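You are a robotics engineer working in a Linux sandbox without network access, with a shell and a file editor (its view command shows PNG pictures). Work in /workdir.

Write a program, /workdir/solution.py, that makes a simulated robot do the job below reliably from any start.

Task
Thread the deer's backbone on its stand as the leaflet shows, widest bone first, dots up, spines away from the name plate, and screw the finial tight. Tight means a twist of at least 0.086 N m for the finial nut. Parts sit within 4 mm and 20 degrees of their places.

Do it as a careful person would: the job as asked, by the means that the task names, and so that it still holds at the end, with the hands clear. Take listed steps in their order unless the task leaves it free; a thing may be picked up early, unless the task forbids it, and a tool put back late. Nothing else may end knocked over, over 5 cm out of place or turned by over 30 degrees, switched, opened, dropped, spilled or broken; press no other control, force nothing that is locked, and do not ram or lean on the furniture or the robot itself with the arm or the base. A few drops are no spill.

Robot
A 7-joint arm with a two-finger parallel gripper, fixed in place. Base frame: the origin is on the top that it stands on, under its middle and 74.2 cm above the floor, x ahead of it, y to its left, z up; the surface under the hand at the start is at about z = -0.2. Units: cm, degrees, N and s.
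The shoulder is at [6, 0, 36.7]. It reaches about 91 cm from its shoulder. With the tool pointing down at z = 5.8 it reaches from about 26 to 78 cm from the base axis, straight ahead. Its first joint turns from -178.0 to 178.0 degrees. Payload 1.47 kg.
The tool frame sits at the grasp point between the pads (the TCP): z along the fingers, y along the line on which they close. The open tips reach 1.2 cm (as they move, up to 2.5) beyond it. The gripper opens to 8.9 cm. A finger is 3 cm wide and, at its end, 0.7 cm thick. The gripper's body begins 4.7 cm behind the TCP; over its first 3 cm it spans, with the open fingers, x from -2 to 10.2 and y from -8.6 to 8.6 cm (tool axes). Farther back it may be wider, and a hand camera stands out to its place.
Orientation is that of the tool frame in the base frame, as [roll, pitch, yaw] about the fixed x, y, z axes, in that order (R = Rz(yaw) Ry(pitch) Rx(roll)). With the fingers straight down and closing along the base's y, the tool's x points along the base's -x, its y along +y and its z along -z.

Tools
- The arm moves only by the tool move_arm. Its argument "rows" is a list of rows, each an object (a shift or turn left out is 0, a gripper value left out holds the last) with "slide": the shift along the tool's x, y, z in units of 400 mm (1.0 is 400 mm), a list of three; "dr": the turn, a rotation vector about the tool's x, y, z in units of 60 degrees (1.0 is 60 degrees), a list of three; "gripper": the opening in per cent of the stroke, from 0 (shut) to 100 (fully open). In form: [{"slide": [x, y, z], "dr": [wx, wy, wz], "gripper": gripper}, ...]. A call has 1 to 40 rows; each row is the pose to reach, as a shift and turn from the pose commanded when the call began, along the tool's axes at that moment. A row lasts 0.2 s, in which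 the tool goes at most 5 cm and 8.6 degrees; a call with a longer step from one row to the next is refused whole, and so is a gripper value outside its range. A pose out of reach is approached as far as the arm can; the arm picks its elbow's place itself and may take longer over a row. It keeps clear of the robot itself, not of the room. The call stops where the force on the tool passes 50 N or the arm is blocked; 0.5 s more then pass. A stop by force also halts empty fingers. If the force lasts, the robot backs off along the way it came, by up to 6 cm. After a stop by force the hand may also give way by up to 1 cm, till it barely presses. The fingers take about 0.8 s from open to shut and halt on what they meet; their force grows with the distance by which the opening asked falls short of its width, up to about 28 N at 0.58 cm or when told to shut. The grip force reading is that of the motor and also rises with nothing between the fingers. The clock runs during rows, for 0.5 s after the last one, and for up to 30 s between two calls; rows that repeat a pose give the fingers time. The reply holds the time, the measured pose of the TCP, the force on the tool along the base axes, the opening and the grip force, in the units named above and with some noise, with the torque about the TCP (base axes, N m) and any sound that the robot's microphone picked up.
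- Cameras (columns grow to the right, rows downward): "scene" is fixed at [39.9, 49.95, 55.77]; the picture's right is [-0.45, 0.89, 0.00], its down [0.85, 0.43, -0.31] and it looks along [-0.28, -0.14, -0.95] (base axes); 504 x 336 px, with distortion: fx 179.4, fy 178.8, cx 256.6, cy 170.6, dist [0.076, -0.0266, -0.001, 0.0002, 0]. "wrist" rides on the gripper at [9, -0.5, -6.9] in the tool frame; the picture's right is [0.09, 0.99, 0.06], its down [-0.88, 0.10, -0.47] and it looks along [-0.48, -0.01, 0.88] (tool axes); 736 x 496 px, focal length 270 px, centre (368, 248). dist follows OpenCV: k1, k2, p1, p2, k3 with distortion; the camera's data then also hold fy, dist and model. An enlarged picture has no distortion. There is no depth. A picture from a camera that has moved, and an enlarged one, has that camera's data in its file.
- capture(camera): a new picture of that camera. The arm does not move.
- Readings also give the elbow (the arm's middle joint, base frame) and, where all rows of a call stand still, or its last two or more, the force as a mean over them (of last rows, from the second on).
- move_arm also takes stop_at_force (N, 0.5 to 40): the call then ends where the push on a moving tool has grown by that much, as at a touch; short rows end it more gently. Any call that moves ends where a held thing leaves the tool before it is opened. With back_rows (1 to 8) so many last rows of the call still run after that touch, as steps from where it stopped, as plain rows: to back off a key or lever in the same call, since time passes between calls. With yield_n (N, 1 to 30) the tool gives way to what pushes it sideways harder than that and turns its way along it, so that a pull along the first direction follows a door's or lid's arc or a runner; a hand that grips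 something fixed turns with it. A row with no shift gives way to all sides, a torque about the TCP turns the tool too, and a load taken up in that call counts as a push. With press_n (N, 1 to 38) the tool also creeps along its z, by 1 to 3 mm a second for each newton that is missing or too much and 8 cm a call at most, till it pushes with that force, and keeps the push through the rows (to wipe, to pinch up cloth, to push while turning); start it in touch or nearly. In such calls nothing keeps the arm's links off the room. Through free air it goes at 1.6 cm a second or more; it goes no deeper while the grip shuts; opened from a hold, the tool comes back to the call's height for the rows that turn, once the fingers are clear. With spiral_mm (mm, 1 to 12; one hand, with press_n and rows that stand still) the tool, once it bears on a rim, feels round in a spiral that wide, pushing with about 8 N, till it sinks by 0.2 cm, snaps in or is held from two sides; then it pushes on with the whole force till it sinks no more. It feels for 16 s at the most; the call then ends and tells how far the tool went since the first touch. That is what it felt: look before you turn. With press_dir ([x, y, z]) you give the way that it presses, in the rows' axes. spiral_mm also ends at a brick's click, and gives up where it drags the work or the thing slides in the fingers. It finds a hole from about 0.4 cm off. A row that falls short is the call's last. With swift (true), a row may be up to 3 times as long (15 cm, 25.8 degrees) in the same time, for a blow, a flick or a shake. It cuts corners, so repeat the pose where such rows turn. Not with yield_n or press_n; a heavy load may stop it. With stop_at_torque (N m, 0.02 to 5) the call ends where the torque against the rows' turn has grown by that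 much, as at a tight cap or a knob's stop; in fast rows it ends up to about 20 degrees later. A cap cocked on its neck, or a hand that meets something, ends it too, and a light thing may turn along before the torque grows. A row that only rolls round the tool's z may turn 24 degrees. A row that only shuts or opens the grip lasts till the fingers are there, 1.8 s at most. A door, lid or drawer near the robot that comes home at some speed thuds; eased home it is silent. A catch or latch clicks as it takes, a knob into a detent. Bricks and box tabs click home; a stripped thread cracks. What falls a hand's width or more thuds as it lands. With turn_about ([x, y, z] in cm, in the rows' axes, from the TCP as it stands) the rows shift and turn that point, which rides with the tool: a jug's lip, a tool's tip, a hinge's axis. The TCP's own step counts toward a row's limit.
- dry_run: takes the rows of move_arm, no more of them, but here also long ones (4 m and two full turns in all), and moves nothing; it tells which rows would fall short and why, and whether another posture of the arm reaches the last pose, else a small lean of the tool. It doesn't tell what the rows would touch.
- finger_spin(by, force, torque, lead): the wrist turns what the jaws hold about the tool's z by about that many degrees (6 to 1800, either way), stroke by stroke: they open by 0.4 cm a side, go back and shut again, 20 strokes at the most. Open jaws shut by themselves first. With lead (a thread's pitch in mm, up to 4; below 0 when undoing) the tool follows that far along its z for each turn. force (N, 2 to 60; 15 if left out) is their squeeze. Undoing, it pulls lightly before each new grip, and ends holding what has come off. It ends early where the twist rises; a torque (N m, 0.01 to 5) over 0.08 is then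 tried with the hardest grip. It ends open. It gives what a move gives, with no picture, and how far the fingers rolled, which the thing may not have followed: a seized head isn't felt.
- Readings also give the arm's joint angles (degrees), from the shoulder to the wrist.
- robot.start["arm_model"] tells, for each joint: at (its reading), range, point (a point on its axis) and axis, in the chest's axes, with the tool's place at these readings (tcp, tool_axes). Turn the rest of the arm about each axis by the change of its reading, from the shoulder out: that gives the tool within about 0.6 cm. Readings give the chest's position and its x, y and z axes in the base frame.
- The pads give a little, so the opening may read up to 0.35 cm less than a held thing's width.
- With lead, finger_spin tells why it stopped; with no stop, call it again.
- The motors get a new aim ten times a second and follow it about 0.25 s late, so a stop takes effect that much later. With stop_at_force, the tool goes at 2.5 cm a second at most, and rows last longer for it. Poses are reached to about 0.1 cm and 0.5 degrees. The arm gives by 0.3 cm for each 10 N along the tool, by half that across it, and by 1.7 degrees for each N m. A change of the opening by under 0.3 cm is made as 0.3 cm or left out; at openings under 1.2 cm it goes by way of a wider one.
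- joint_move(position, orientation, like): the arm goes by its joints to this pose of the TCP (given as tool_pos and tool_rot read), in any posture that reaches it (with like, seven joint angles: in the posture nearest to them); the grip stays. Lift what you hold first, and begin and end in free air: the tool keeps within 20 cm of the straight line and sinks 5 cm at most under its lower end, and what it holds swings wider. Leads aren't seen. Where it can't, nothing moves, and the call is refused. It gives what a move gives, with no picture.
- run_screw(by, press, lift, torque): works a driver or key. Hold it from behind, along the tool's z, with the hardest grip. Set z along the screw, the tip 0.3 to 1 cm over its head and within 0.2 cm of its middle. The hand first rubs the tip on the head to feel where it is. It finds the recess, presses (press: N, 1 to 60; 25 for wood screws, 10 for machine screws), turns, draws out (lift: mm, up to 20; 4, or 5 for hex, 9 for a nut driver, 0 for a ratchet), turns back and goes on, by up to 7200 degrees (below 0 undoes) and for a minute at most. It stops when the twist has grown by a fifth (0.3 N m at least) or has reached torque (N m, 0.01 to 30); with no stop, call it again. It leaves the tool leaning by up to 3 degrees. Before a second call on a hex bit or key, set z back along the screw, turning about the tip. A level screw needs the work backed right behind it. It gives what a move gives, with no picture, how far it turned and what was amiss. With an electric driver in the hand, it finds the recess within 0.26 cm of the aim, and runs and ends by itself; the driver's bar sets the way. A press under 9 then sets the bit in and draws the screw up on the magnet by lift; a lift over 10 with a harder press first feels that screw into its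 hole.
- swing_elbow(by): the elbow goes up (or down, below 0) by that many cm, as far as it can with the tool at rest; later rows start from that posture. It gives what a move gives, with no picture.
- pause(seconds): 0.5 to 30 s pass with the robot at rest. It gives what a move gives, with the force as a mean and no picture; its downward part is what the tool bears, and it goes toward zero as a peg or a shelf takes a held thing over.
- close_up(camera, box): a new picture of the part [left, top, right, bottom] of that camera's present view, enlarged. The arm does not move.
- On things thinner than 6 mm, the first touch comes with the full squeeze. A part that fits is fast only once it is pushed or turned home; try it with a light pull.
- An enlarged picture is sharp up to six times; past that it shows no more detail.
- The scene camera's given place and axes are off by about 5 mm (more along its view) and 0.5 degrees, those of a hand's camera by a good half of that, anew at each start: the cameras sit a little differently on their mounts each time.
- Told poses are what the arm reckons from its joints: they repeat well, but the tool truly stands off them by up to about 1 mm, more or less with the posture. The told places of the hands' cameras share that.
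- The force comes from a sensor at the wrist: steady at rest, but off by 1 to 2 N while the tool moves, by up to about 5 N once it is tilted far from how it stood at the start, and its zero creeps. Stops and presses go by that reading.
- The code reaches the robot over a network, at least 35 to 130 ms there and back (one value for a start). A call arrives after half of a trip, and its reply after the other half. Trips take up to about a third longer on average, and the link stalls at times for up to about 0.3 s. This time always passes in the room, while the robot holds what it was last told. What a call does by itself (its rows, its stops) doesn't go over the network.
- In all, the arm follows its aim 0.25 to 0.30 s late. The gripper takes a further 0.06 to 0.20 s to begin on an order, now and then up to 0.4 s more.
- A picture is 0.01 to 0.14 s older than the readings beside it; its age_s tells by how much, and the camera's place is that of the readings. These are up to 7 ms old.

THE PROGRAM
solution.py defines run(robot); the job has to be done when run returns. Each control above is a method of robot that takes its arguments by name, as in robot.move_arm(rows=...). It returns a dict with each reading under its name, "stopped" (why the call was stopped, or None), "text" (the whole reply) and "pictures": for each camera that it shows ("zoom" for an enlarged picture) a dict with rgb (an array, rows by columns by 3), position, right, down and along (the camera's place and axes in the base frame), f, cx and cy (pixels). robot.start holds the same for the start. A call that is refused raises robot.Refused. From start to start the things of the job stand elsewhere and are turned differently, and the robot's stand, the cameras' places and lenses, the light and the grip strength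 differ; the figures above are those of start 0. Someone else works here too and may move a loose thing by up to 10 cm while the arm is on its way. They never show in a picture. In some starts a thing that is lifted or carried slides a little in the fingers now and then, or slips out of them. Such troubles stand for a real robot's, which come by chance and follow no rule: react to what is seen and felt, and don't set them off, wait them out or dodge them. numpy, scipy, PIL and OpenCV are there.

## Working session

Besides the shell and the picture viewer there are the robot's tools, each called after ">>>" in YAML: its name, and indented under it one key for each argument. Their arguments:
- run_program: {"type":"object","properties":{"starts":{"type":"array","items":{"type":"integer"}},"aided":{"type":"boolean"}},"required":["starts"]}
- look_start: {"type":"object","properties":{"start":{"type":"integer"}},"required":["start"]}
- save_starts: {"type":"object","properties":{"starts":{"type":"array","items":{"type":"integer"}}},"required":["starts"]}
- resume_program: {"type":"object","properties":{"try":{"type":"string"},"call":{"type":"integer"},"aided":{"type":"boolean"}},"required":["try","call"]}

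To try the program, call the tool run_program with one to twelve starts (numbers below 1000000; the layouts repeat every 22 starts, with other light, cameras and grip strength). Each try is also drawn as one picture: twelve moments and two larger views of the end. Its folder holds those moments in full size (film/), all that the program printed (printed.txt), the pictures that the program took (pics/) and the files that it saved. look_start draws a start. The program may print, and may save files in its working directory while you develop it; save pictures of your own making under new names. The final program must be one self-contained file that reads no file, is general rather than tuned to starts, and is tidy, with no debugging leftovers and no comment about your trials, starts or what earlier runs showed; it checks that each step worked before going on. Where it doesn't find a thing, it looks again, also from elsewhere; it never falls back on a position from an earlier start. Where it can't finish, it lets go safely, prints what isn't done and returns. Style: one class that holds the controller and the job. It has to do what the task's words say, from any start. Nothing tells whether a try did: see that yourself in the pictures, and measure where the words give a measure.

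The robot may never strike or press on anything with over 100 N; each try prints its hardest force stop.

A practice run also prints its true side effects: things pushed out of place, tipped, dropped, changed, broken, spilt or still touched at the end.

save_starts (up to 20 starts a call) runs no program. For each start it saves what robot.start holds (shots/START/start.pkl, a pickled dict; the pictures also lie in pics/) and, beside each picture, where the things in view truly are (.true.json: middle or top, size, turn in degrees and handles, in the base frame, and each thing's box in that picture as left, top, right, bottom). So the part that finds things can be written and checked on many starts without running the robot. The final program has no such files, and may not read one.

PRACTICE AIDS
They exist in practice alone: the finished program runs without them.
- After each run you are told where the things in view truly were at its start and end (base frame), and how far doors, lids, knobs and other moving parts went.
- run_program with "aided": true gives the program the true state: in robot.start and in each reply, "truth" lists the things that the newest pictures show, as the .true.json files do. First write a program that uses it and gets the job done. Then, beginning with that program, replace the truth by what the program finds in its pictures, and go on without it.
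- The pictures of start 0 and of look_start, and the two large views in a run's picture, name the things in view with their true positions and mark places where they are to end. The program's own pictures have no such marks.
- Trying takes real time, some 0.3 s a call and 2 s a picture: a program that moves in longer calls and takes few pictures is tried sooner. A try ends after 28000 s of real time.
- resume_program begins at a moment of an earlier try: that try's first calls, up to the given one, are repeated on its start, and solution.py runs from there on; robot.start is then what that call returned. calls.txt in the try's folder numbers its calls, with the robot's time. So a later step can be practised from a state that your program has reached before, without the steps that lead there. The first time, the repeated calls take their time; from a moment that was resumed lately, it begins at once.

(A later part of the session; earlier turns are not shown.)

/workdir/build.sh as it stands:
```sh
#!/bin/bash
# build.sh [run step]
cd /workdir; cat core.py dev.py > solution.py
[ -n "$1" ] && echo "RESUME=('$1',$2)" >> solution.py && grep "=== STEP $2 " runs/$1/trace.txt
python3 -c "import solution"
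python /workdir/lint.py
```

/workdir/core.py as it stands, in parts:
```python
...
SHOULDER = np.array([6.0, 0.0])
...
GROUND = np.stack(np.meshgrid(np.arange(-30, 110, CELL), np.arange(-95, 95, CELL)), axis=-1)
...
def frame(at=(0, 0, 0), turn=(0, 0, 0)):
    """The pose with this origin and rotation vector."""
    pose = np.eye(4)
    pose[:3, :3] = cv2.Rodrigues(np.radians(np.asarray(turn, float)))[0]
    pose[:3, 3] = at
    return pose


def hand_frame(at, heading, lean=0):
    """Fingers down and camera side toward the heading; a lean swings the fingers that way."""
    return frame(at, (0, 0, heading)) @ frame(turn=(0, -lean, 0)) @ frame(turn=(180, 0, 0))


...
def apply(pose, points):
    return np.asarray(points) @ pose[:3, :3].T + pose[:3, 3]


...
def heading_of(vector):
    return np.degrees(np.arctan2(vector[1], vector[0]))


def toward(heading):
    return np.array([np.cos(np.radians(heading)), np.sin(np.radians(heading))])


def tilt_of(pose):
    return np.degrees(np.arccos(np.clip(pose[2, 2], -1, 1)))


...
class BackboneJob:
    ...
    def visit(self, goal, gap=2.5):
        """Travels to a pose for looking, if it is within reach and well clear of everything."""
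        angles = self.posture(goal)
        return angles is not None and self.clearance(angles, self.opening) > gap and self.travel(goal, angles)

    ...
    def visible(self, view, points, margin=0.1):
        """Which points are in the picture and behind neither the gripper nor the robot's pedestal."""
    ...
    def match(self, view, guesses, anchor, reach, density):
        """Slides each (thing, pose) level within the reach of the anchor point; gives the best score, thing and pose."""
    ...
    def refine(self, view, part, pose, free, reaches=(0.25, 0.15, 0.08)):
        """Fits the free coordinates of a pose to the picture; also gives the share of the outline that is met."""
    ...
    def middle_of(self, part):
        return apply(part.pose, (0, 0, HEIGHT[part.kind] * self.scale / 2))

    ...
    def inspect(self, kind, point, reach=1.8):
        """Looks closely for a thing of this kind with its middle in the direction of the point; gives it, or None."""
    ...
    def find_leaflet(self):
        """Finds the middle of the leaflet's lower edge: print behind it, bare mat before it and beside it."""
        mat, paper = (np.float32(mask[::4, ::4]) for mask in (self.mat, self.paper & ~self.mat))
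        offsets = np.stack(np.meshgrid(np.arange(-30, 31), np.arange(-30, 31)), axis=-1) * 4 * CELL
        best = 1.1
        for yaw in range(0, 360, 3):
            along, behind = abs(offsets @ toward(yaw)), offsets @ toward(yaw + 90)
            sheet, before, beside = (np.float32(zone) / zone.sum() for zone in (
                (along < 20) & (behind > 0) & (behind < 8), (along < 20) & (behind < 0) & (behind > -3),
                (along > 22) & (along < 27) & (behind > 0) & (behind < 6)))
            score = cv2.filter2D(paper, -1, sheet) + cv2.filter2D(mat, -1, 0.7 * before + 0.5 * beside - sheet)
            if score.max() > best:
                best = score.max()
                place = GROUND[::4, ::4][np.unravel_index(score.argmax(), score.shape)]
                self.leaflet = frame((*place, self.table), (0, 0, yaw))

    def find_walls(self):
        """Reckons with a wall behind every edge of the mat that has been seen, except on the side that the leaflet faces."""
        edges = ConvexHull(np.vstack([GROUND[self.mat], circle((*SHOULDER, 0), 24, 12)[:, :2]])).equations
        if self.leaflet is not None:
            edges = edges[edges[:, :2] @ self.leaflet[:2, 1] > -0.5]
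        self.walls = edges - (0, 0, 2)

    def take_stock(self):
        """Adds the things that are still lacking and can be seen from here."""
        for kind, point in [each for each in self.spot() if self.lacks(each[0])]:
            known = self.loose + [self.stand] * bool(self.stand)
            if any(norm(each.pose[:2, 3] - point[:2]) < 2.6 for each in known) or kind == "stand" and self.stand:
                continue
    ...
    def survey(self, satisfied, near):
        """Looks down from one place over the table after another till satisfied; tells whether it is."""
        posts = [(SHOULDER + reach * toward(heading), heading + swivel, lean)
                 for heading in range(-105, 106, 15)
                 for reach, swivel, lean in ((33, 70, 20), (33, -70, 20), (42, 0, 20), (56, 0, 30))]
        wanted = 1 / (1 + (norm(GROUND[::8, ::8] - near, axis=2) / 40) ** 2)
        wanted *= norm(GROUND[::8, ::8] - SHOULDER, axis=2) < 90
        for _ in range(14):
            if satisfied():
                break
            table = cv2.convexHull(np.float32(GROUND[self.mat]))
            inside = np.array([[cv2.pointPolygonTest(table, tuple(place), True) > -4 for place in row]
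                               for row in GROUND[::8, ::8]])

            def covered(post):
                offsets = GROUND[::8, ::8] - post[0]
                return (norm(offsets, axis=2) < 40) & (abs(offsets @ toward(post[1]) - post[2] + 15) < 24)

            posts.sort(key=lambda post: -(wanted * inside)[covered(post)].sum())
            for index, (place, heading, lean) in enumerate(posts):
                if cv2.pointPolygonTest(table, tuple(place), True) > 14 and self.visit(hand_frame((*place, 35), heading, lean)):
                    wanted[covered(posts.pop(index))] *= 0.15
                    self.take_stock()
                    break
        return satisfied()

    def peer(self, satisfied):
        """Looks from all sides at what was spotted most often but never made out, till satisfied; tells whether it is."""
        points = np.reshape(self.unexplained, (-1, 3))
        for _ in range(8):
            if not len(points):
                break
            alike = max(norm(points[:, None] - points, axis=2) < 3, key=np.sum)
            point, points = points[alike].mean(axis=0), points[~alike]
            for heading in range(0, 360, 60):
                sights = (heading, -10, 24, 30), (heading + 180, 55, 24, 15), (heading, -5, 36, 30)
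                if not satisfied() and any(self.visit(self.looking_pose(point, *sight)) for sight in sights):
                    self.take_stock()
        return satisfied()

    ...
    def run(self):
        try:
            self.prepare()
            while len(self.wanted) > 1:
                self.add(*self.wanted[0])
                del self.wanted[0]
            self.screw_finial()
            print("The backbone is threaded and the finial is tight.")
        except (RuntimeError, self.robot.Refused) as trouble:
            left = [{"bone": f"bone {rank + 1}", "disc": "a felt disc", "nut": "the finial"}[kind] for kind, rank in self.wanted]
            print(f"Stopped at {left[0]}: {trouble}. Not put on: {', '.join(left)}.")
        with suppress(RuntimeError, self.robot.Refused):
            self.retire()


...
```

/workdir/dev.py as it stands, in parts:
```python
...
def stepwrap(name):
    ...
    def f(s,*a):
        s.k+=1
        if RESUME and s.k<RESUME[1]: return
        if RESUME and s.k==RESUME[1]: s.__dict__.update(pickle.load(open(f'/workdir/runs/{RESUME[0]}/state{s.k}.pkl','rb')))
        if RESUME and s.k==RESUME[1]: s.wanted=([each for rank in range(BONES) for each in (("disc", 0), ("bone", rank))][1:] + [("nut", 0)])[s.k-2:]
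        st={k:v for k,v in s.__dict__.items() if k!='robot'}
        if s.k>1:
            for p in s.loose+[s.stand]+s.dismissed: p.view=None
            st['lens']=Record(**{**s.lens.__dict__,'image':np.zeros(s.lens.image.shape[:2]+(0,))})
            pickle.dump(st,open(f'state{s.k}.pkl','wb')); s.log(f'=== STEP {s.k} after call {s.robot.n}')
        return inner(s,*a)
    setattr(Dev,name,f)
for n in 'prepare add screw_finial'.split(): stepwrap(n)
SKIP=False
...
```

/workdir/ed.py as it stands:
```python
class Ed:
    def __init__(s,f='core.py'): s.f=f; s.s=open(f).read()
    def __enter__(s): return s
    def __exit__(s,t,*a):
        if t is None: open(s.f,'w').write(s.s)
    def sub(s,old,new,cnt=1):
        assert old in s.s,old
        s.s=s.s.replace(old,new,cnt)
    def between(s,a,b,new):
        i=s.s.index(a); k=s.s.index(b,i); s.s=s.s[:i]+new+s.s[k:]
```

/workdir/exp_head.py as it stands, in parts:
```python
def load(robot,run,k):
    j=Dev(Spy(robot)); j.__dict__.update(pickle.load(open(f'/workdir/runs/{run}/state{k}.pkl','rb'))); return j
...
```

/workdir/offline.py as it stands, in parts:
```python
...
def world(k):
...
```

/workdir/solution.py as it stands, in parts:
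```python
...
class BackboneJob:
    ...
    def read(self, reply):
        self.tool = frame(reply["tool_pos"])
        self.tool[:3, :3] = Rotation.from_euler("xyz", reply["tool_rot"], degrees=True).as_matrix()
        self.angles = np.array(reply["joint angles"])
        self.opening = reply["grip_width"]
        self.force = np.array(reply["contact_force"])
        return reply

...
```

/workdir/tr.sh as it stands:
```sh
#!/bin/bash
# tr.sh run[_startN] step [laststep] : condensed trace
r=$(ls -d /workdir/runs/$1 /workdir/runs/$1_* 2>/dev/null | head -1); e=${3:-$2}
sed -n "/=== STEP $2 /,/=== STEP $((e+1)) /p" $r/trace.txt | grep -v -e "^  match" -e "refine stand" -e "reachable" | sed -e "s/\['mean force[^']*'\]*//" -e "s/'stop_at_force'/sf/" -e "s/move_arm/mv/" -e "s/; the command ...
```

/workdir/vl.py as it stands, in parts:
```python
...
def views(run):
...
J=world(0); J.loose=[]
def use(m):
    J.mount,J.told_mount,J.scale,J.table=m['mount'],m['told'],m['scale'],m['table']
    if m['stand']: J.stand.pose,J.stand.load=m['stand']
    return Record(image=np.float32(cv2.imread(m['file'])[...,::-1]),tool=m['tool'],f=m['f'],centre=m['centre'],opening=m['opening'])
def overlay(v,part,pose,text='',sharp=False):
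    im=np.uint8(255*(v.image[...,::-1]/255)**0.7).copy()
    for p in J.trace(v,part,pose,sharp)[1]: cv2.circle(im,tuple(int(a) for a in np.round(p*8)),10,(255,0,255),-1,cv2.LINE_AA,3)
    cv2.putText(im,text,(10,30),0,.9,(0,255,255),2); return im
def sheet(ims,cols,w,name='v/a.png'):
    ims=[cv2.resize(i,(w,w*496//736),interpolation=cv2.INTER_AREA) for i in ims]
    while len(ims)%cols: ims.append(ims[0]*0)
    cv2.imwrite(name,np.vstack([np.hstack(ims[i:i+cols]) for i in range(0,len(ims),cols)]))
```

View /workdir/runs/031_start11/film.png

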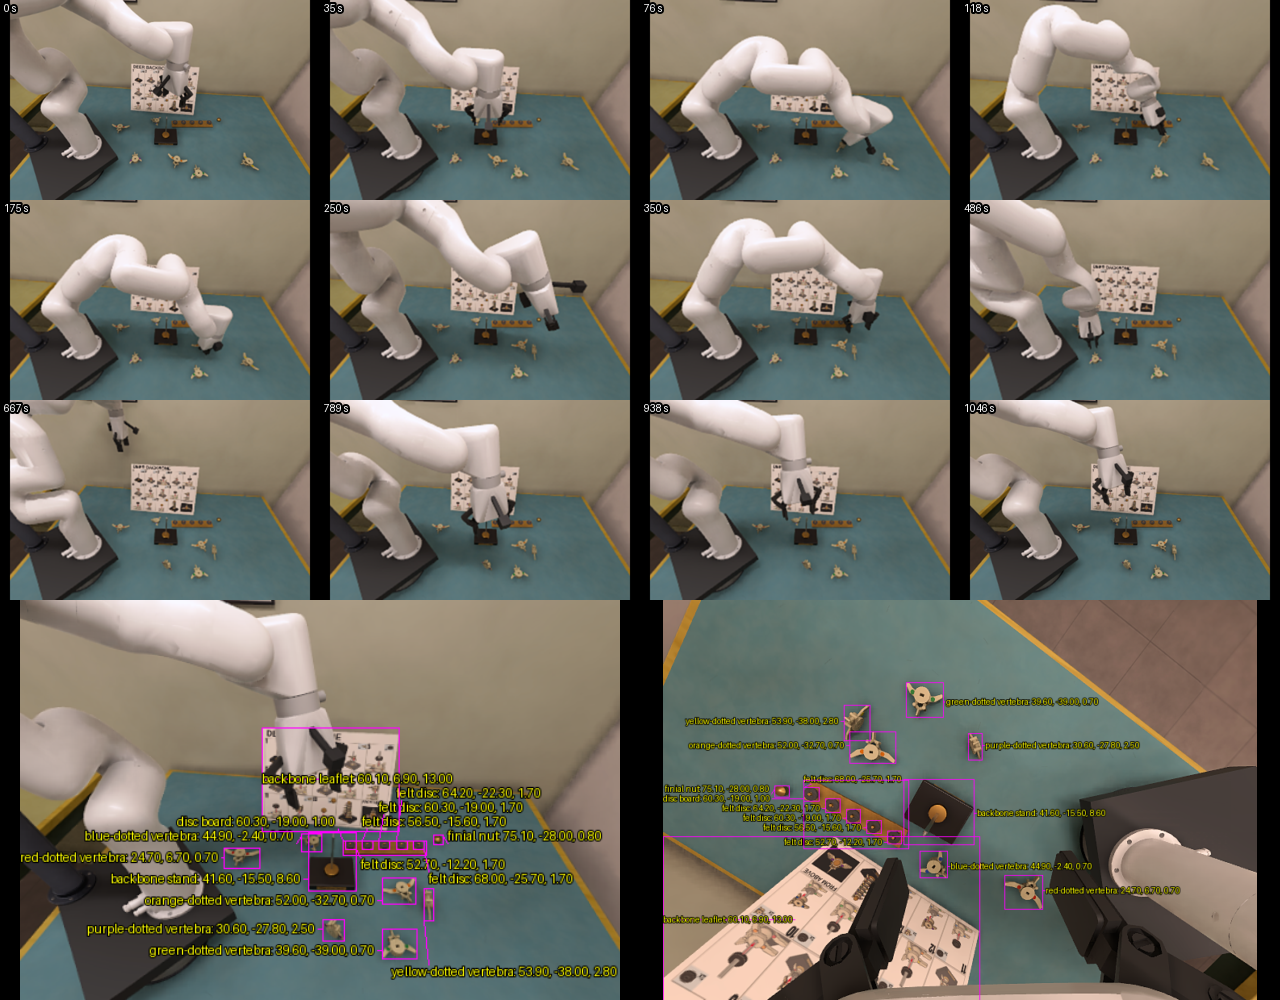

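View /workdir/runs/031_start11/map.png

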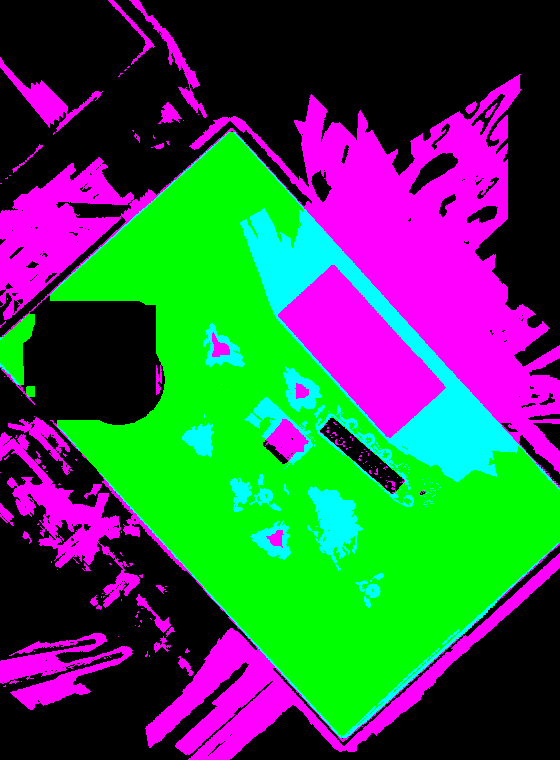

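```bash
cd /workdir && W=150 ./tr.sh 031_start11 3 | sed -n '/set_down 90/,/> survey/p' | head -40; echo; W=150 ./tr.sh 031_start11 4 | sed -n '/set_down 90/,/> survey/p' | grep -v "#" | tail -14;  echo; W=150 ./tr.sh 031_start6 2 | grep -v "#" | grep -B12 "review None" | head -30;  echo; W=150 ./tr.sh 031_start6 3 | grep -v "#" | grep -B12 "review None" | head -16
```

```text
> set_down 90
   #148 t216.3 joint_move   [48.61, -38.41, 25.98] F [-2.8, 0.7, 2.5] Tz -0.18 w 0.41 25.4 q [ -75   19   19  120   80   49 -129]  
   #149 t218.1 joint_move   [44.34, -37.78, 17.63] F [-0.7, 0.1, 0.4] Tz -0.01 w 0.41 25.9 q [ -35   18  -10  127   44   22 -150]  
   #150 t219.9 joint_move   [52.29, -36.09, 25.97] F [-0.9, -0.3, -1.4] Tz 0.07 w 0.41 25.6 q [   6   17  -43  133    4   -4 -165]  
   #151 t222.0 joint_move   [52.31, -36.09, 11.16] F [-0.4, -0.9, -0.7] Tz 0.07 w 0.41 25.7 q [  -8   41  -30  129   -8  -25 -146]  
   #152 t226.9 mv 22 {sf: 3} [52.31, -36.08, 6.16] F [-0.5, -0.7, -0.8] Tz 0.08 w 0.41 25.9  
   #153 t228.3 mv 2  [52.31, -36.08, 6.15] F [-0.6, -0.8, -0.5] Tz 0.09 w 2.2 0.0  
   #154 t229.5 mv 3  [52.3, -36.09, 11.1] F [-0.5, -0.6, -0.6] Tz 0.06 w 2.2 0.1  
< set_down True (12.1s)
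> pick bone2 [ 53.5  -37.5    1.38] yaw 40.0 tilt 80.0 [1]
   #155 t230.5 mv 2  [52.32, -36.09, 11.09] F [-0.5, -0.6, -0.5] Tz 0.07 w 2.2 0.2  
   #156 t232.0 joint_move   [52.28, -36.13, 26.05] F [-0.6, -0.6, -0.6] Tz 0.07 w 2.2 0.1 q [   7   17  -44  133    0   -4 -162]  
   #157 t236.0 joint_move   [54.72, -39.03, 11.88] F [-0.2, 0.2, -0.5] Tz 0.0 w 2.2 0.1 q [-40  67   0  46   4  88   9]  
> review bone2 [ 53.5  -37.5    1.38] yaw 40.0 tilt 80.0
   #158 t237.1 pause  {'seconds': 0.5} [54.72, -39.01, 11.87] F [-0.2, 0.2, -0.5] Tz 0.0 w 2.2 0.1  
  refine bone pic[38] q0.37 [ 54.79 -39.12   0.38] yaw 69.6 d [ 0.4  -0.47  0.59]
  refine bone pic[38] q0.34 [ 54.24 -37.72   1.72] yaw -109.4 tilt 27.1 d [ 0.66 -0.54  0.81]
  refine bone pic[38] q0.57 [ 53.55 -37.6    1.39] yaw 38.9 tilt 74.3 d [ 0.31 -0.19  0.04]
  refine bone pic[38] q0.46 [ 54.36 -38.66   0.08] yaw 71.8 tilt 8.7 d [-0.04 -0.02  0.29]
< inspect None (1.5s)
< review None (2.3s)
< pick False (6.0s)
   #160 t239.4 mv 2  [54.72, -39.01, 11.86] F [-0.3, 0.1, -0.4] Tz -0.01 w 8.87 0.1  
   #161 t240.5 mv 2  [54.73, -39.04, 14.01] F [-0.4, 0.3, -0.9] Tz -0.01 w 8.87 0.0  
> survey  [ 54.72 -39.01]

> set_down 90
< set_down True (14.7s)
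> pick bone5 [ 29.5  -28.     1.39] yaw 100.0 tilt 83.0 [1]
> review bone5 [ 29.5  -28.     1.39] yaw 100.0 tilt 83.0
  refine bone pic[177] q0.47 [ 31.37 -27.67  -0.11] yaw -48.0 d [ 0.08 -0.06  0.1 ]
  refine bone pic[177] q0.35 [ 32.11 -27.86   0.87] yaw -26.8 tilt 24.4 d [ 0.1  -0.04 -0.04]
  refine bone pic[177] q0.51 [ 29.61 -27.98   1.35] yaw 100.4 tilt 82.6 d [-0.06 -0.21  0.  ]
  refine bone pic[177] q0.47 [ 31.33 -27.71  -0.13] yaw -46.6 tilt 1.5 d [ 0.04 -0.11  0.08]
< inspect None (1.1s)
< review None (1.6s)
< pick False (3.5s)
> survey  [ 31.73 -27.61]

> lift bone4 [10.29 47.75  1.61] yaw 120.1 tilt 180.0 
< lift True (5.3s)
< pick True (9.0s)
> set_down 90
< set_down True (9.8s)
> pick bone4 [11.25 47.75  1.36] yaw 100.0 tilt 82.0 [1]
> review bone4 [11.25 47.75  1.36] yaw 100.0 tilt 82.0
  refine bone pic[39] q0.49 [13.18 48.06  0.26] yaw 80.1 d [0.31 0.1  0.4 ]
  refine bone pic[39] q0.35 [12.58 48.2   0.52] yaw 80.8 tilt 29.9 d [-0.46 -0.08 -0.38]
  refine bone pic[39] q0.59 [11.29 47.7   1.21] yaw 100.0 tilt 76.7 d [ 0.04  0.01 -0.11]
  refine bone pic[39] q0.52 [12.8  47.95  0.04] yaw 82.6 tilt 4.9 d [-0.06 -0.01  0.19]
< inspect None (1.2s)
< review None (1.7s)
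```

```bash
cd /workdir && cat ov.py vl.py; python - <<'E'
import pickle
for r,p in(('031_start11',38),('031_start11',177),('031_start6',39)):
    f=open(f'runs/{r}/views.pkl','rb')
    while 1:
        v=pickle.load(f)
        if v['pic']==p: print(r,p,v['n']);break
E
```

```text
import sys,glob,cv2,numpy as np
run=sys.argv[1]; ims=[]
for k in sys.argv[2:]:
    f=glob.glob(f'runs/{run}/o{int(k):03d}_*.jpg')
    if f: im=cv2.imread(f[0]); cv2.putText(im,k,(10,30),0,1,(0,255,255),2); ims.append(cv2.resize(im,(400,270),interpolation=cv2.INTER_AREA))
while len(ims)%4: ims.append(ims[0]*0)
cv2.imwrite('v/a.png',np.vstack([np.hstack(ims[i:i+4]) for i in range(0,len(ims),4)]))
from offline import *
import glob,os
np.set_printoptions(precision=2,suppress=True,linewidth=200)
def views(run):
    d=(glob.glob(f'keep/{run}')+glob.glob(f'runs/{run}')+glob.glob(f'keep/{run}_*')+glob.glob(f'runs/{run}_*'))[0]; out={}
    files={int(os.path.basename(f).split('_')[0]):f for f in sorted(glob.glob(d+'/pics/*.png')) if 'scene' not in f}
    order=[files[k] for k in sorted(files) if k>0]
    with open(d+'/views.pkl','rb') as f:
        while True:
            try: m=pickle.load(f)
            except EOFError: break
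            m['file']=order[m['pic']-1] if m['pic']<=len(order) else None; out[m['pic']]=m
    return out
J=world(0); J.loose=[]
def use(m):
    J.mount,J.told_mount,J.scale,J.table=m['mount'],m['told'],m['scale'],m['table']
    if m['stand']: J.stand.pose,J.stand.load=m['stand']
    return Record(image=np.float32(cv2.imread(m['file'])[...,::-1]),tool=m['tool'],f=m['f'],centre=m['centre'],opening=m['opening'])
def overlay(v,part,pose,text='',sharp=False):
    im=np.uint8(255*(v.image[...,::-1]/255)**0.7).copy()
    for p in J.trace(v,part,pose,sharp)[1]: cv2.circle(im,tuple(int(a) for a in np.round(p*8)),10,(255,0,255),-1,cv2.LINE_AA,3)
    cv2.putText(im,text,(10,30),0,.9,(0,255,255),2); return im
def sheet(ims,cols,w,name='v/a.png'):
    ims=[cv2.resize(i,(w,w*496//736),interpolation=cv2.INTER_AREA) for i in ims]
    while len(ims)%cols: ims.append(ims[0]*0)
    cv2.imwrite(name,np.vstack([np.hstack(ims[i:i+cols]) for i in range(0,len(ims),cols)]))
031_start11 38 159
031_start11 177 377
031_start6 39 125
```

```bash
cd /workdir && cat > t19.py <<'E'
from vl import *
ims=[]
for r,p,at,yaw,roll,rank in(('031_start11',38,(53.5,-37.5,1.38),40,80,2),('031_start11',177,(29.5,-28,1.39),100,83,5),('031_start6',39,(11.25,47.75,1.36),100,82,4)):
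    V=views(r); m=V[p]; print(m['file'],m['n'])
    if not m['file']: continue
    v=use(m); part=Record(kind='bone',rank=rank); pose=frame(at,(0,0,yaw))@frame(turn=(roll,0,0))
    ims.append(overlay(v,part,pose,'told',True))
    pose=J.match(v,[(part,pose)],apply(pose,(0,0,1)),1,12)[2]
    pose,q=J.refine(v,part,pose,range(6),(.25,.25,.15,.08)); ims.append(overlay(v,part,pose,'%.2f %.0f'%(q,tilt_of(pose)),True))
sheet(ims,2,640)
E
python t19.py
```

```text
runs/031_start11/pics/188_zoom.png 159
runs/031_start11/pics/420_zoom.png 377
runs/031_start6/pics/150_zoom.png 125
```

View /workdir/v/a.png

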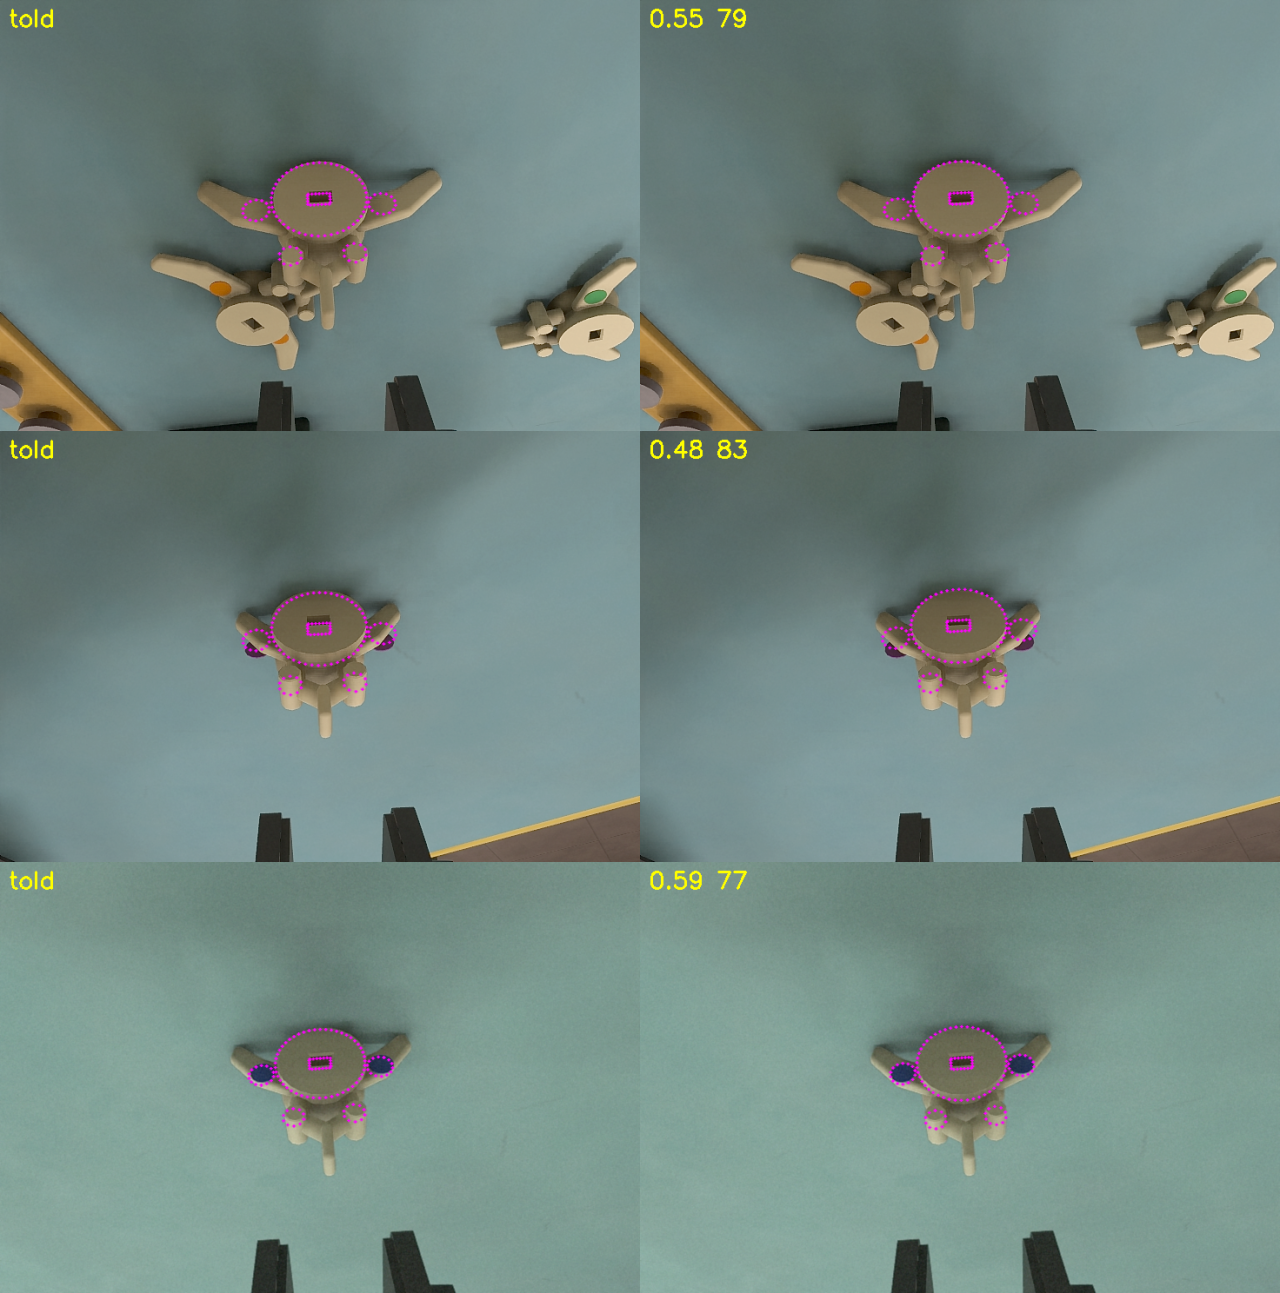

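```bash
cd /workdir && cp core.py keep/core_v7.py && python - <<'E'
from ed import Ed
with Ed() as e:
    e.sub('''        outline = outline[self.visible(view, apply(pose, outline[:, :3] * self.scale))]
''','''        outline = outline[self.visible(view, apply(pose, outline[:, :3] * self.scale))]
        in_shade = part.kind == "bone" and 60 < tilt_of(pose) < 120
        outline[:, 6] *= not in_shade
''')
    e.sub('''        self.force = np.array(reply["contact_force"])
''','')
E
cat > t20.py <<'E'
from vl import *
ims=[]
for r,p,at,yaw,roll,rank in(('031_start11',38,(53.5,-37.5,1.38),40,80,2),('031_start11',177,(29.5,-28,1.39),100,83,5),('031_start6',39,(11.25,47.75,1.36),100,82,4)):
    V=views(r); m=V[p]
    v=use(m); part=Record(kind='bone',rank=rank); pose=frame(at,(0,0,yaw))@frame(turn=(roll,0,0)); part.pose=pose
    J.close_view=lambda *a:v; J.calibrated=True
    s=J.inspect('bone',J.middle_of(part))
    print(s and (s.rank,s.quality,s.roll,s.pose[:3,3],tilt_of(s.pose),heading_of(s.pose[:2,0]),s.excess))
    if s: ims.append(overlay(v,s,s.pose,'%.2f'%s.quality))
sheet(ims,3,500)
E
python t20.py; cat offline.py | head -60; python - <<'E'
import pickle
L=pickle.load(open('/workdir/layouts.pkl','rb')); print(type(L), list(L)[:3] if isinstance(L,dict) else len(L)); x=L[0]; print(x if not isinstance(x,dict) else {k:v for k,v in x.items() if 'leaf' in k or 'stand' in k})
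E
```

```text
None
None
(4, np.float64(0.8793103448275862), 90, array([11.33, 47.71,  1.37]), np.float64(83.86239776577365), np.float64(99.9069106715483), np.float64(-0.05281467645534571))
import pickle, numpy as np, importlib, core
from core import *
np.set_printoptions(precision=1,suppress=True,linewidth=200)
L=pickle.load(open('layouts.pkl','rb'))
MATS=pickle.load(open('mats.pkl','rb'))
NAMES='red orange yellow green blue purple'.split()
class Fake:
    class Refused(Exception): pass
    def __init__(s,k): s.start=pickle.load(open(f'shots/{k}/start.pkl','rb'))
    def capture(s,camera): return s.start
def world(k):
    j=BackboneJob(Fake(k)); v=L[k]; v=list(v.values()) if isinstance(v,dict) else v
    st=[t for t in v if 'stand' in t['name']][0]; j.table=st['foot_top_z'][0]; j.scale=st['size'][2]/18
    j.stand=Record(kind='stand',rank=0,load=0,pose=frame((*st['centre'][:2],j.table),(0,0,st['yaw'])))
    for t in v:
        n=t['name']; c=np.array(t['centre'][:2])
        if 'leaflet' in n: j.leaf=t; j.leaflet=frame((*(c-toward(t['yaw']+90)*t['size'][1]/2),j.table),(0,0,t['yaw']))
        if 'board' in n: j.board=t
        if 'vertebra' in n:
            r=NAMES.index(n.split('-')[0]); p=Record(kind='bone',rank=r,pose=frame((*(c-toward(t['yaw']+90)*(1.4-.05*r)*j.scale),j.table),(0,0,t['yaw'])))
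        elif 'felt' in n: p=Record(kind='disc',rank=0,pose=frame((*c,j.table+1.7*j.scale),(0,0,t['yaw'])))
        elif 'nut' in n: p=Record(kind='nut',rank=0,pose=frame((*c,j.table)))
        else: continue
        p.roll=0; p.on_peg=p.kind=='disc'; p.quality=1
        if not any(apart(p.pose,q.pose)<2 for q in j.loose): j.loose.append(p)
    if k in MATS: j.mat=j.bare=MATS[k]; j.find_walls()
    return j
if __name__=='__main__':
    for k in range(22):
        j=world(k); o=j.stand.pose[:2,3]-SHOULDER
        j.held=Record(kind='bone',rank=0,in_hand=inv(hand_frame((0,3.05*j.scale+1.5,2.8),-90)))
        qs=[j.posture(p) for p in (j.rod_view_pose(4.5),j.rod_view_pose(-4.5),j.threading_pose(18.5),j.threading_pose(4))]
        print(k,'r %.0f swivel %.0f'%(norm(o),(heading_of(-j.stand.pose[:2,1])-heading_of(o)+180)%360-180),*[None if q is None else (q[[1,2,6]].round().astype(int).tolist(),round(j.clearance(q,1))) for q in qs])
    print(j.arm.limits)
<class 'dict'> [0, 1, 2]
{}
```

```bash
cd /workdir && cat > t20.py <<'E'
from vl import *
ims=[]
R=J.refine
def ref(*a,**k):
    p,q=R(*a,**k); print('   ',p[:3,3],'%.0f %.0f q %.2f'%(heading_of(p[:2,0]),tilt_of(p),q)); return p,q
J.refine=ref
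for r,p,at,yaw,roll,rank in(('031_start11',38,(53.5,-37.5,1.38),40,80,2),('031_start11',177,(29.5,-28,1.39),100,83,5),('031_start6',39,(11.25,47.75,1.36),100,82,4)):
    V=views(r); m=V[p]
    v=use(m); part=Record(kind='bone',rank=rank); pose=frame(at,(0,0,yaw))@frame(turn=(roll,0,0)); part.pose=pose
    J.close_view=lambda *a:v; J.calibrated=True
    s=J.inspect('bone',J.middle_of(part))
    print(s and (s.rank,s.quality,s.roll,s.pose[:3,3],tilt_of(s.pose),heading_of(s.pose[:2,0]),s.excess))
for k in range(22):
    j=world(k); print(k,'shoulder',apply(inv(j.leaflet),(6,0,0))[:2],'stand',apply(inv(j.leaflet),j.stand.pose[:3,3])[:2])
E
python t20.py
```

```text
    [ 54.77 -39.08   0.33] 69 0 q 0.34
    [ 54.27 -37.75   1.77] -109 27 q 0.31
    [ 53.48 -37.57   1.35] 40 79 q 0.56
    [ 54.34 -38.68   0.07] 72 9 q 0.51
None
    [ 31.38 -27.66  -0.09] -47 0 q 0.45
    [ 29.71 -27.93   0.73] 94 53 q 0.27
    [ 29.91 -28.17   1.06] 107 74 q 0.53
    [ 31.31 -27.72  -0.14] -47 2 q 0.47
None
    [13.33 48.09  0.47] 79 0 q 0.41
    [12.61 48.21  0.52] 81 29 q 0.34
    [11.28 47.7   1.32] 100 84 q 0.88
(4, np.float64(0.8793103448275862), 90, array([11.33, 47.71,  1.37]), np.float64(83.86239776577365), np.float64(99.9069106715483), np.float64(-0.05281467645534571))
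0 shoulder [ 42.4  -38.64] stand [  1.47 -17.8 ]
1 shoulder [-26.56 -43.46] stand [  7.53 -19.82]Traceback (most recent call last):
    m, n = a.shape[-2:]
    ^^^^
ValueError: not enough values to unpack (expected 2, got 0)

During handling of the above exception, another exception occurred:

Traceback (most recent call last):
  File "/workdir/t20.py", line 14, in <module>
    j=world(k); print(k,'shoulder',apply(inv(j.leaflet),(6,0,0))[:2],'stand',apply(inv(j.leaflet),j.stand.pose[:3,3])[:2])
                                         ~~~^^^^^^^^^^^
numpy.linalg.LinAlgError: 0-dimensional array given. Array must be at least two-dimensional
```

```bash
cd /workdir && python - <<'E'
from offline import *
for k in range(22):
    j=world(k)
    if j.leaflet is not None: print(k,'shoulder',apply(inv(j.leaflet),(6,0,0))[:2],'stand',apply(inv(j.leaflet),j.stand.pose[:3,3])[:2])
    else: print(k, 'shoulder in stand',apply(inv(j.stand.pose),(6,0,0))[:2])
E
for d in runs/02[0-9]_* runs/019*; do echo $d $(grep -o "leaflet .*" $d/trace.txt | uniq -c | sed 's/tilt.*//; s/leaflet//' | tr -s ' ' | tr '\n' ';' | cut -c1-200); done 2>/dev/null | head -50
```

```text
0 shoulder [ 42.4 -38.6] stand [  1.5 -17.8]
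1 shoulder [-26.6 -43.5] stand [  7.5 -19.8]
2 shoulder in stand [ 22.2 -46.2]
3 shoulder [-41.5 -13.7] stand [  1.1 -18.8]
4 shoulder in stand [-15.1 -39.1]
5 shoulder [-46.3 -40.3] stand [-12.8 -18.4]
6 shoulder [ 41.  -39.5] stand [ -3.6 -16.7]
7 shoulder [-21.1 -37.2] stand [  0.9 -19.4]
8 shoulder [-41.3 -43.5] stand [ -3.7 -20.9]
9 shoulder [ 51.2 -39.3] stand [  2.7 -18.8]
10 shoulder [-39.2 -44.2] stand [ -5.7 -17.3]
11 shoulder [-31.1 -35.2] stand [  4.3 -19.1]
12 shoulder [-23.5 -31.1] stand [  2.2 -21.7]
13 shoulder [-29.6 -39.2] stand [  8.6 -20.5]
14 shoulder [ 32.7 -35. ] stand [ -0.5 -17.2]
15 shoulder [-45.  -42.1] stand [ -9.2 -21.8]
16 shoulder [ 56.  -45.6] stand [  7.4 -18.5]
17 shoulder [ 34.5 -45.7] stand [  3.7 -19.8]
18 shoulder in stand [-37.1 -15.1]
19 shoulder [-29.3 -39.3] stand [  3.1 -17.2]
20 shoulder [ 48.2 -27. ] stand [ 13.2 -17.1]
21 shoulder in stand [-14.6 -32.4]
runs/020_start18
runs/021_start0 1 [56. 47. -0.5] yaw -102.0 ; 2 [53. 33. -0.5] yaw -102.0 ; 1 [53. 34. -0.5] yaw -102.0 ; 1 [53. 34. -0.23] yaw -102.0 ;
runs/021_start1 3 [57. 5. -0.5] yaw -54.0 ; 2 [57. 5. -0.78] yaw -54.0 ;
runs/021_start2 1 [ 62. -43. -0.5] yaw -171.0 ; 1 [ 63. -43. -0.5] yaw -171.0 ; 1 [ 64. -43. -0.5] yaw -171.0 ; 1 [ 64. -43. -0.16] yaw -171.0 ;
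runs/021_start3 2 [ 40. -25. -0.5] yaw -57.0 ; 1 [ 41. -26. -0.5] yaw -57.0 ;
runs/021_start4 1 [57. 16. -0.5] yaw -42.0 ; 1 [55. 18. -0.5] yaw -42.0 ; 1 [56. 17. -0.5] yaw -42.0 ; 1 [56. 17. -0.24] yaw -42.0 ; 8 [57. 17. -0.24] yaw -42.0 ;
runs/021_start5 1 [62. 37. -0.5] yaw -126.0 ; 2 [68. 8. -0.5] yaw -33.0 ;
runs/022_start10 1 [62. 37. -0.5] yaw -132.0 ; 3 [66. 6. -0.5] yaw -42.0 ; 1 [66. 6. -0.15] yaw -42.0 ;
runs/022_start11 1 [52. 2. -0.5] yaw -48.0 ; 1 [52. 2. -0.24] yaw -48.0 ;
runs/022_start12 2 [ 40. -19. -0.5] yaw -81.0 ; 4 [ 41. -19. -0.5] yaw -81.0 ;
runs/022_start4 1 [57. 16. -0.5] yaw -42.0 ; 1 [55. 18. -0.5] yaw -42.0 ; 1 [56. 17. -0.5] yaw -42.0 ; 1 [56. 17. -0.24] yaw -42.0 ;
runs/022_start6 2 [46. 41. -0.5] yaw -87.0 ;
runs/022_start7 1 [54. 4. -0.5] yaw -45.0 ; 1 [45. 14. -0.5] yaw -45.0 ;
runs/022_start8 3 [65. 7. -0.5] yaw -39.0 ;
runs/022_start9 1 [52. 43. -0.5] yaw -99.0 ; 1 [53. 48. -0.49] yaw -99.0 ; 1 [52. 45. -0.49] yaw -99.0 ;
runs/023_start13 1 [53. 11. -0.5] yaw -39.0 ; 2 [54. 11. -0.5] yaw -39.0 ; 2 [53. 12. -0.77] yaw -39.0 ;
runs/023_start15 2 [ 66. -10. -0.5] yaw -54.0 ; 3 [ 67. -11. -0.94] yaw -54.0 ;
runs/023_start16 1 [ 61. -44. -0.5] yaw -177.0 ; 2 [ 62. -44. -0.5] yaw -177.0 ; 1 [ 62. -45. -0.11] yaw -177.0 ;
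runs/023_start17 1 [55. 33. -0.5] yaw -90.0 ; 1 [54. 32. -0.5] yaw -96.0 ; 2 [54. 31. -0.17] yaw -96.0 ;
runs/023_start18 1 [50. 31. -0.5] yaw -129.0 ; 2 [56. 6. -0.5] yaw -45.0 ; 5 [56. 7. -0.38] yaw -45.0 ;
runs/023_start19 1 [53. 12. -0.5] yaw -39.0 ; 2 [54. 12. -0.5] yaw -39.0 ; 33 [54. 12. -0.78] yaw -39.0 ; 4 [53. 13. -0.78] yaw -39.0 ;
runs/023_start20 1 [63. 7. -0.5] yaw -147.0 ; 2 [63. 6. -0.5] yaw -147.0 ; 2 [61. 5. -0.44] yaw -144.0 ;
runs/023_start21 1 [52. 9. -0.5] yaw -45.0 ; 1 [57. 3. -0.5] yaw -45.0 ; 2 [56. 4. -0.5] yaw -45.0 ; 2 [57. 4. -0.31] yaw -45.0 ;
runs/023_start4 1 [57. 16. -0.5] yaw -42.0 ; 1 [55. 18. -0.5] yaw -42.0 ; 1 [56. 17. -0.5] yaw -42.0 ; 3 [56. 17. -0.3] yaw -42.0 ;
runs/023_start6 2 [46. 41. -0.5] yaw -87.0 ; 1 [46. 41. -0.1] yaw -87.0 ;
runs/024_start1 3 [57. 5. -0.5] yaw -54.0 ; 34 [57. 5. -0.77] yaw -54.0 ;
runs/024_start11 1 [52. 2. -0.5] yaw -48.0 ; 6 [52. 2. -0.25] yaw -48.0 ; 29 [53. 1. -0.25] yaw -48.0 ;
runs/024_start3 2 [ 39. -24. -0.5] yaw -57.0 ; 1 [ 41. -26. -0.5] yaw -57.0 ; 37 [ 41. -26. -0.58] yaw -57.0 ;
runs/024_start8 3 [65. 7. -0.5] yaw -39.0 ; 6 [65. 7. -0.83] yaw -39.0 ;
runs/025_start1 3 [57. 5. -0.5] yaw -54.0 ; 7 [57. 5. -0.76] yaw -54.0 ;
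runs/025_start11 1 [52. 2. -0.5] yaw -48.0 ; 4 [52. 2. -0.26] yaw -48.0 ;
runs/025_start6 2 [46. 41. -0.5] yaw -87.0 ; 1 [46. 41. -0.11] yaw -87.0 ; 36 [47. 42. -0.11] yaw -90.0 ;
runs/025_start8 3 [65. 7. -0.5] yaw -39.0 ; 1 [65. 7. -0.9] yaw -39.0 ; 32 [66. 7. -0.9] yaw -39.0 ;
runs/026_start116 1 [46. 40. -0.5] yaw -87.0 ; 2 [45. 40. -0.5] yaw -87.0 ; 1 [45. 40. -0.08] yaw -87.0 ;
runs/026_start117 1 [46. 13. -0.5] yaw -45.0 ; 3 [47. 12. -0.5] yaw -45.0 ;
runs/026_start118 1 [66. 6. -0.5] yaw -39.0 ; 2 [66. 6. -0.5] yaw -42.0 ; 1 [66. 7. -0.5] yaw -39.0 ;
runs/026_start119 1 [52. 44. -0.5] yaw -99.0 ; 2 [52. 44. -0.5] yaw -96.0 ; 3 [52. 44. -0.52] yaw -99.0 ; 1 [52. 46. -0.52] yaw -96.0 ; 3 [52. 46. -0.52] yaw -99.0 ;
runs/026_start120 1 [65. 6. -0.5] yaw -42.0 ; 1 [65. 7. -0.5] yaw -39.0 ; 3 [65. 7. -0.5] yaw -42.0 ; 2 [65. 7. -0.11] yaw -42.0 ;
runs/026_start121 1 [53. 0. -0.5] yaw -48.0 ; 1 [53. 1. -0.5] yaw -45.0 ; 2 [53. 1. -0.5] yaw -48.0 ;
runs/027_start1 3 [57. 5. -0.5] yaw -54.0 ;
runs/027_start11 1 [52. 2. -0.5] yaw -48.0 ;
runs/027_start6 2 [46. 41. -0.5] yaw -87.0 ;
runs/027_start8 4 [65. 7. -0.5] yaw -39.0 ;
runs/028_start11 1 [52. 2. -0.5] yaw -48.0 ;
runs/028_start6 2 [46. 41. -0.5] yaw -87.0 ;
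runs/029_start11 1 [52. 2. -0.5] yaw -48.0 ; 4 [52. 2. -0.26] yaw -48.0 ; 18 [53. 1. -0.26] yaw -48.0 ; 62 [67. 14. -0.26] yaw 132.0 ;
runs/029_start6 2 [46. 41. -0.5] yaw -87.0 ; 85 [46. 41. -0.1] yaw -87.0 ;
runs/019_start14
```

```bash
cd /workdir && python - <<'E'
from ed import Ed
with Ed() as e:
    e.sub('''        """Finds the middle of the leaflet's lower edge: print behind it, bare mat before it and beside it."""
        mat, paper = (np.float32(mask[::4, ::4]) for mask in (self.mat, self.paper & ~self.mat))
''','''        """Finds the middle of the leaflet's lower edge: print behind it, bare mat beside it, and mat and robot before it."""
        places = GROUND[::4, ::4]
        mat, paper = (np.float32(mask[::4, ::4]) for mask in (self.mat, self.paper & ~self.mat))
''')
    e.sub('''0.5 * beside - sheet)
''','''0.5 * beside - sheet)
            score *= (places - SHOULDER) @ toward(yaw + 90) > 0
''')
    e.sub('''                place = GROUND[::4, ::4][np.unravel_index(score.argmax(), score.shape)]
''','''                place = places[np.unravel_index(score.argmax(), score.shape)]
''')
    e.sub('''        self.walls = edges - (0, 0, 2)
''','''        self.walls = edges - (0, 0, 2)

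    def inset(self, places):
        """How far these places lie inside the edge of the mat, as far as it has been seen."""
        edges = ConvexHull(GROUND[self.mat]).equations
        return -(np.asarray(places) @ edges[:, :2].T + edges[:, 2]).max(axis=-1)
''')
    e.sub('''            table = cv2.convexHull(np.float32(GROUND[self.mat]))
            inside = np.array([[cv2.pointPolygonTest(table, tuple(place), True) > -4 for place in row]
                               for row in GROUND[::8, ::8]])

            def covered(post):
                offsets = GROUND[::8, ::8] - post[0]
                return (norm(offsets, axis=2) < 40) & (abs(offsets @ toward(post[1]) - post[2] + 15) < 24)

            posts.sort(key=lambda post: -(wanted * inside)[covered(post)].sum())
            for index, (place, heading, lean) in enumerate(posts):
                if cv2.pointPolygonTest(table, tuple(place), True) > 14 and self.visit(hand_frame((*place, 35), heading, lean)):
''','''            worth = wanted * (self.inset(places) > -4)
            posts.sort(key=lambda post: -worth[covered(post)].sum())
            for index in np.flatnonzero(self.inset([post[0] for post in posts]) > 14):
                place, heading, lean = posts[index]
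                if self.visit(hand_frame((*place, 35), heading, lean)):
''')
    e.sub('''        posts = [(SHOULDER + reach * toward(heading), heading + swivel, lean)
''','''        def covered(post):
            offsets = places - post[0]
            return (norm(offsets, axis=2) < 40) & (abs(offsets @ toward(post[1]) - post[2] + 15) < 24)

        posts = [(SHOULDER + reach * toward(heading), heading + swivel, lean)
''')
    e.sub('''        wanted = 1 / (1 + (norm(GROUND[::8, ::8] - near, axis=2) / 40) ** 2)
        wanted *= norm(GROUND[::8, ::8] - SHOULDER, axis=2) < 90
''','''        places = GROUND[::8, ::8]
        wanted = (norm(places - SHOULDER, axis=2) < 90) / (1 + (norm(places - near, axis=2) / 40) ** 2)
''')
    e.sub('''        points = np.reshape(self.unexplained, (-1, 3))
''','''        points = np.reshape(self.unexplained, (-1, 3))
        points = points[self.inset(points[:, :2]) > 4]
''')
    e.sub('''        except (RuntimeError, self.robot.Refused) as trouble:''','''        except Exception as trouble:''')
E
./build.sh
cp core.py keep/core_v8.py
```

```text
(no output)
```

```bash
cd /workdir && python - <<'E'
s=open('dev.py').read()
s=s.replace('''        return inner(s,*a)
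    setattr(Dev,name,f)
for n in 'prepare add''','''        try: return inner(s,*a)
        except Exception: print(traceback.format_exc()[-500:]); raise
    setattr(Dev,name,f)
for n in 'prepare add''')
open('dev.py','w').write(s)
E
./build.sh; tail -3 solution.py; df -h . | tail -1; du -sh runs
```

```text
    try: drill(Dev(spy),np.random.default_rng(int(abs(robot.start['tool_pos'][0])*100))) if DRILL else Dev(spy).run()
    except Exception: print(traceback.format_exc()[-900:])
    print('real %.0f s'%(time.time()-t))
/dev/vda        252G  9.6G   72G  12% /
5.8G	runs
```

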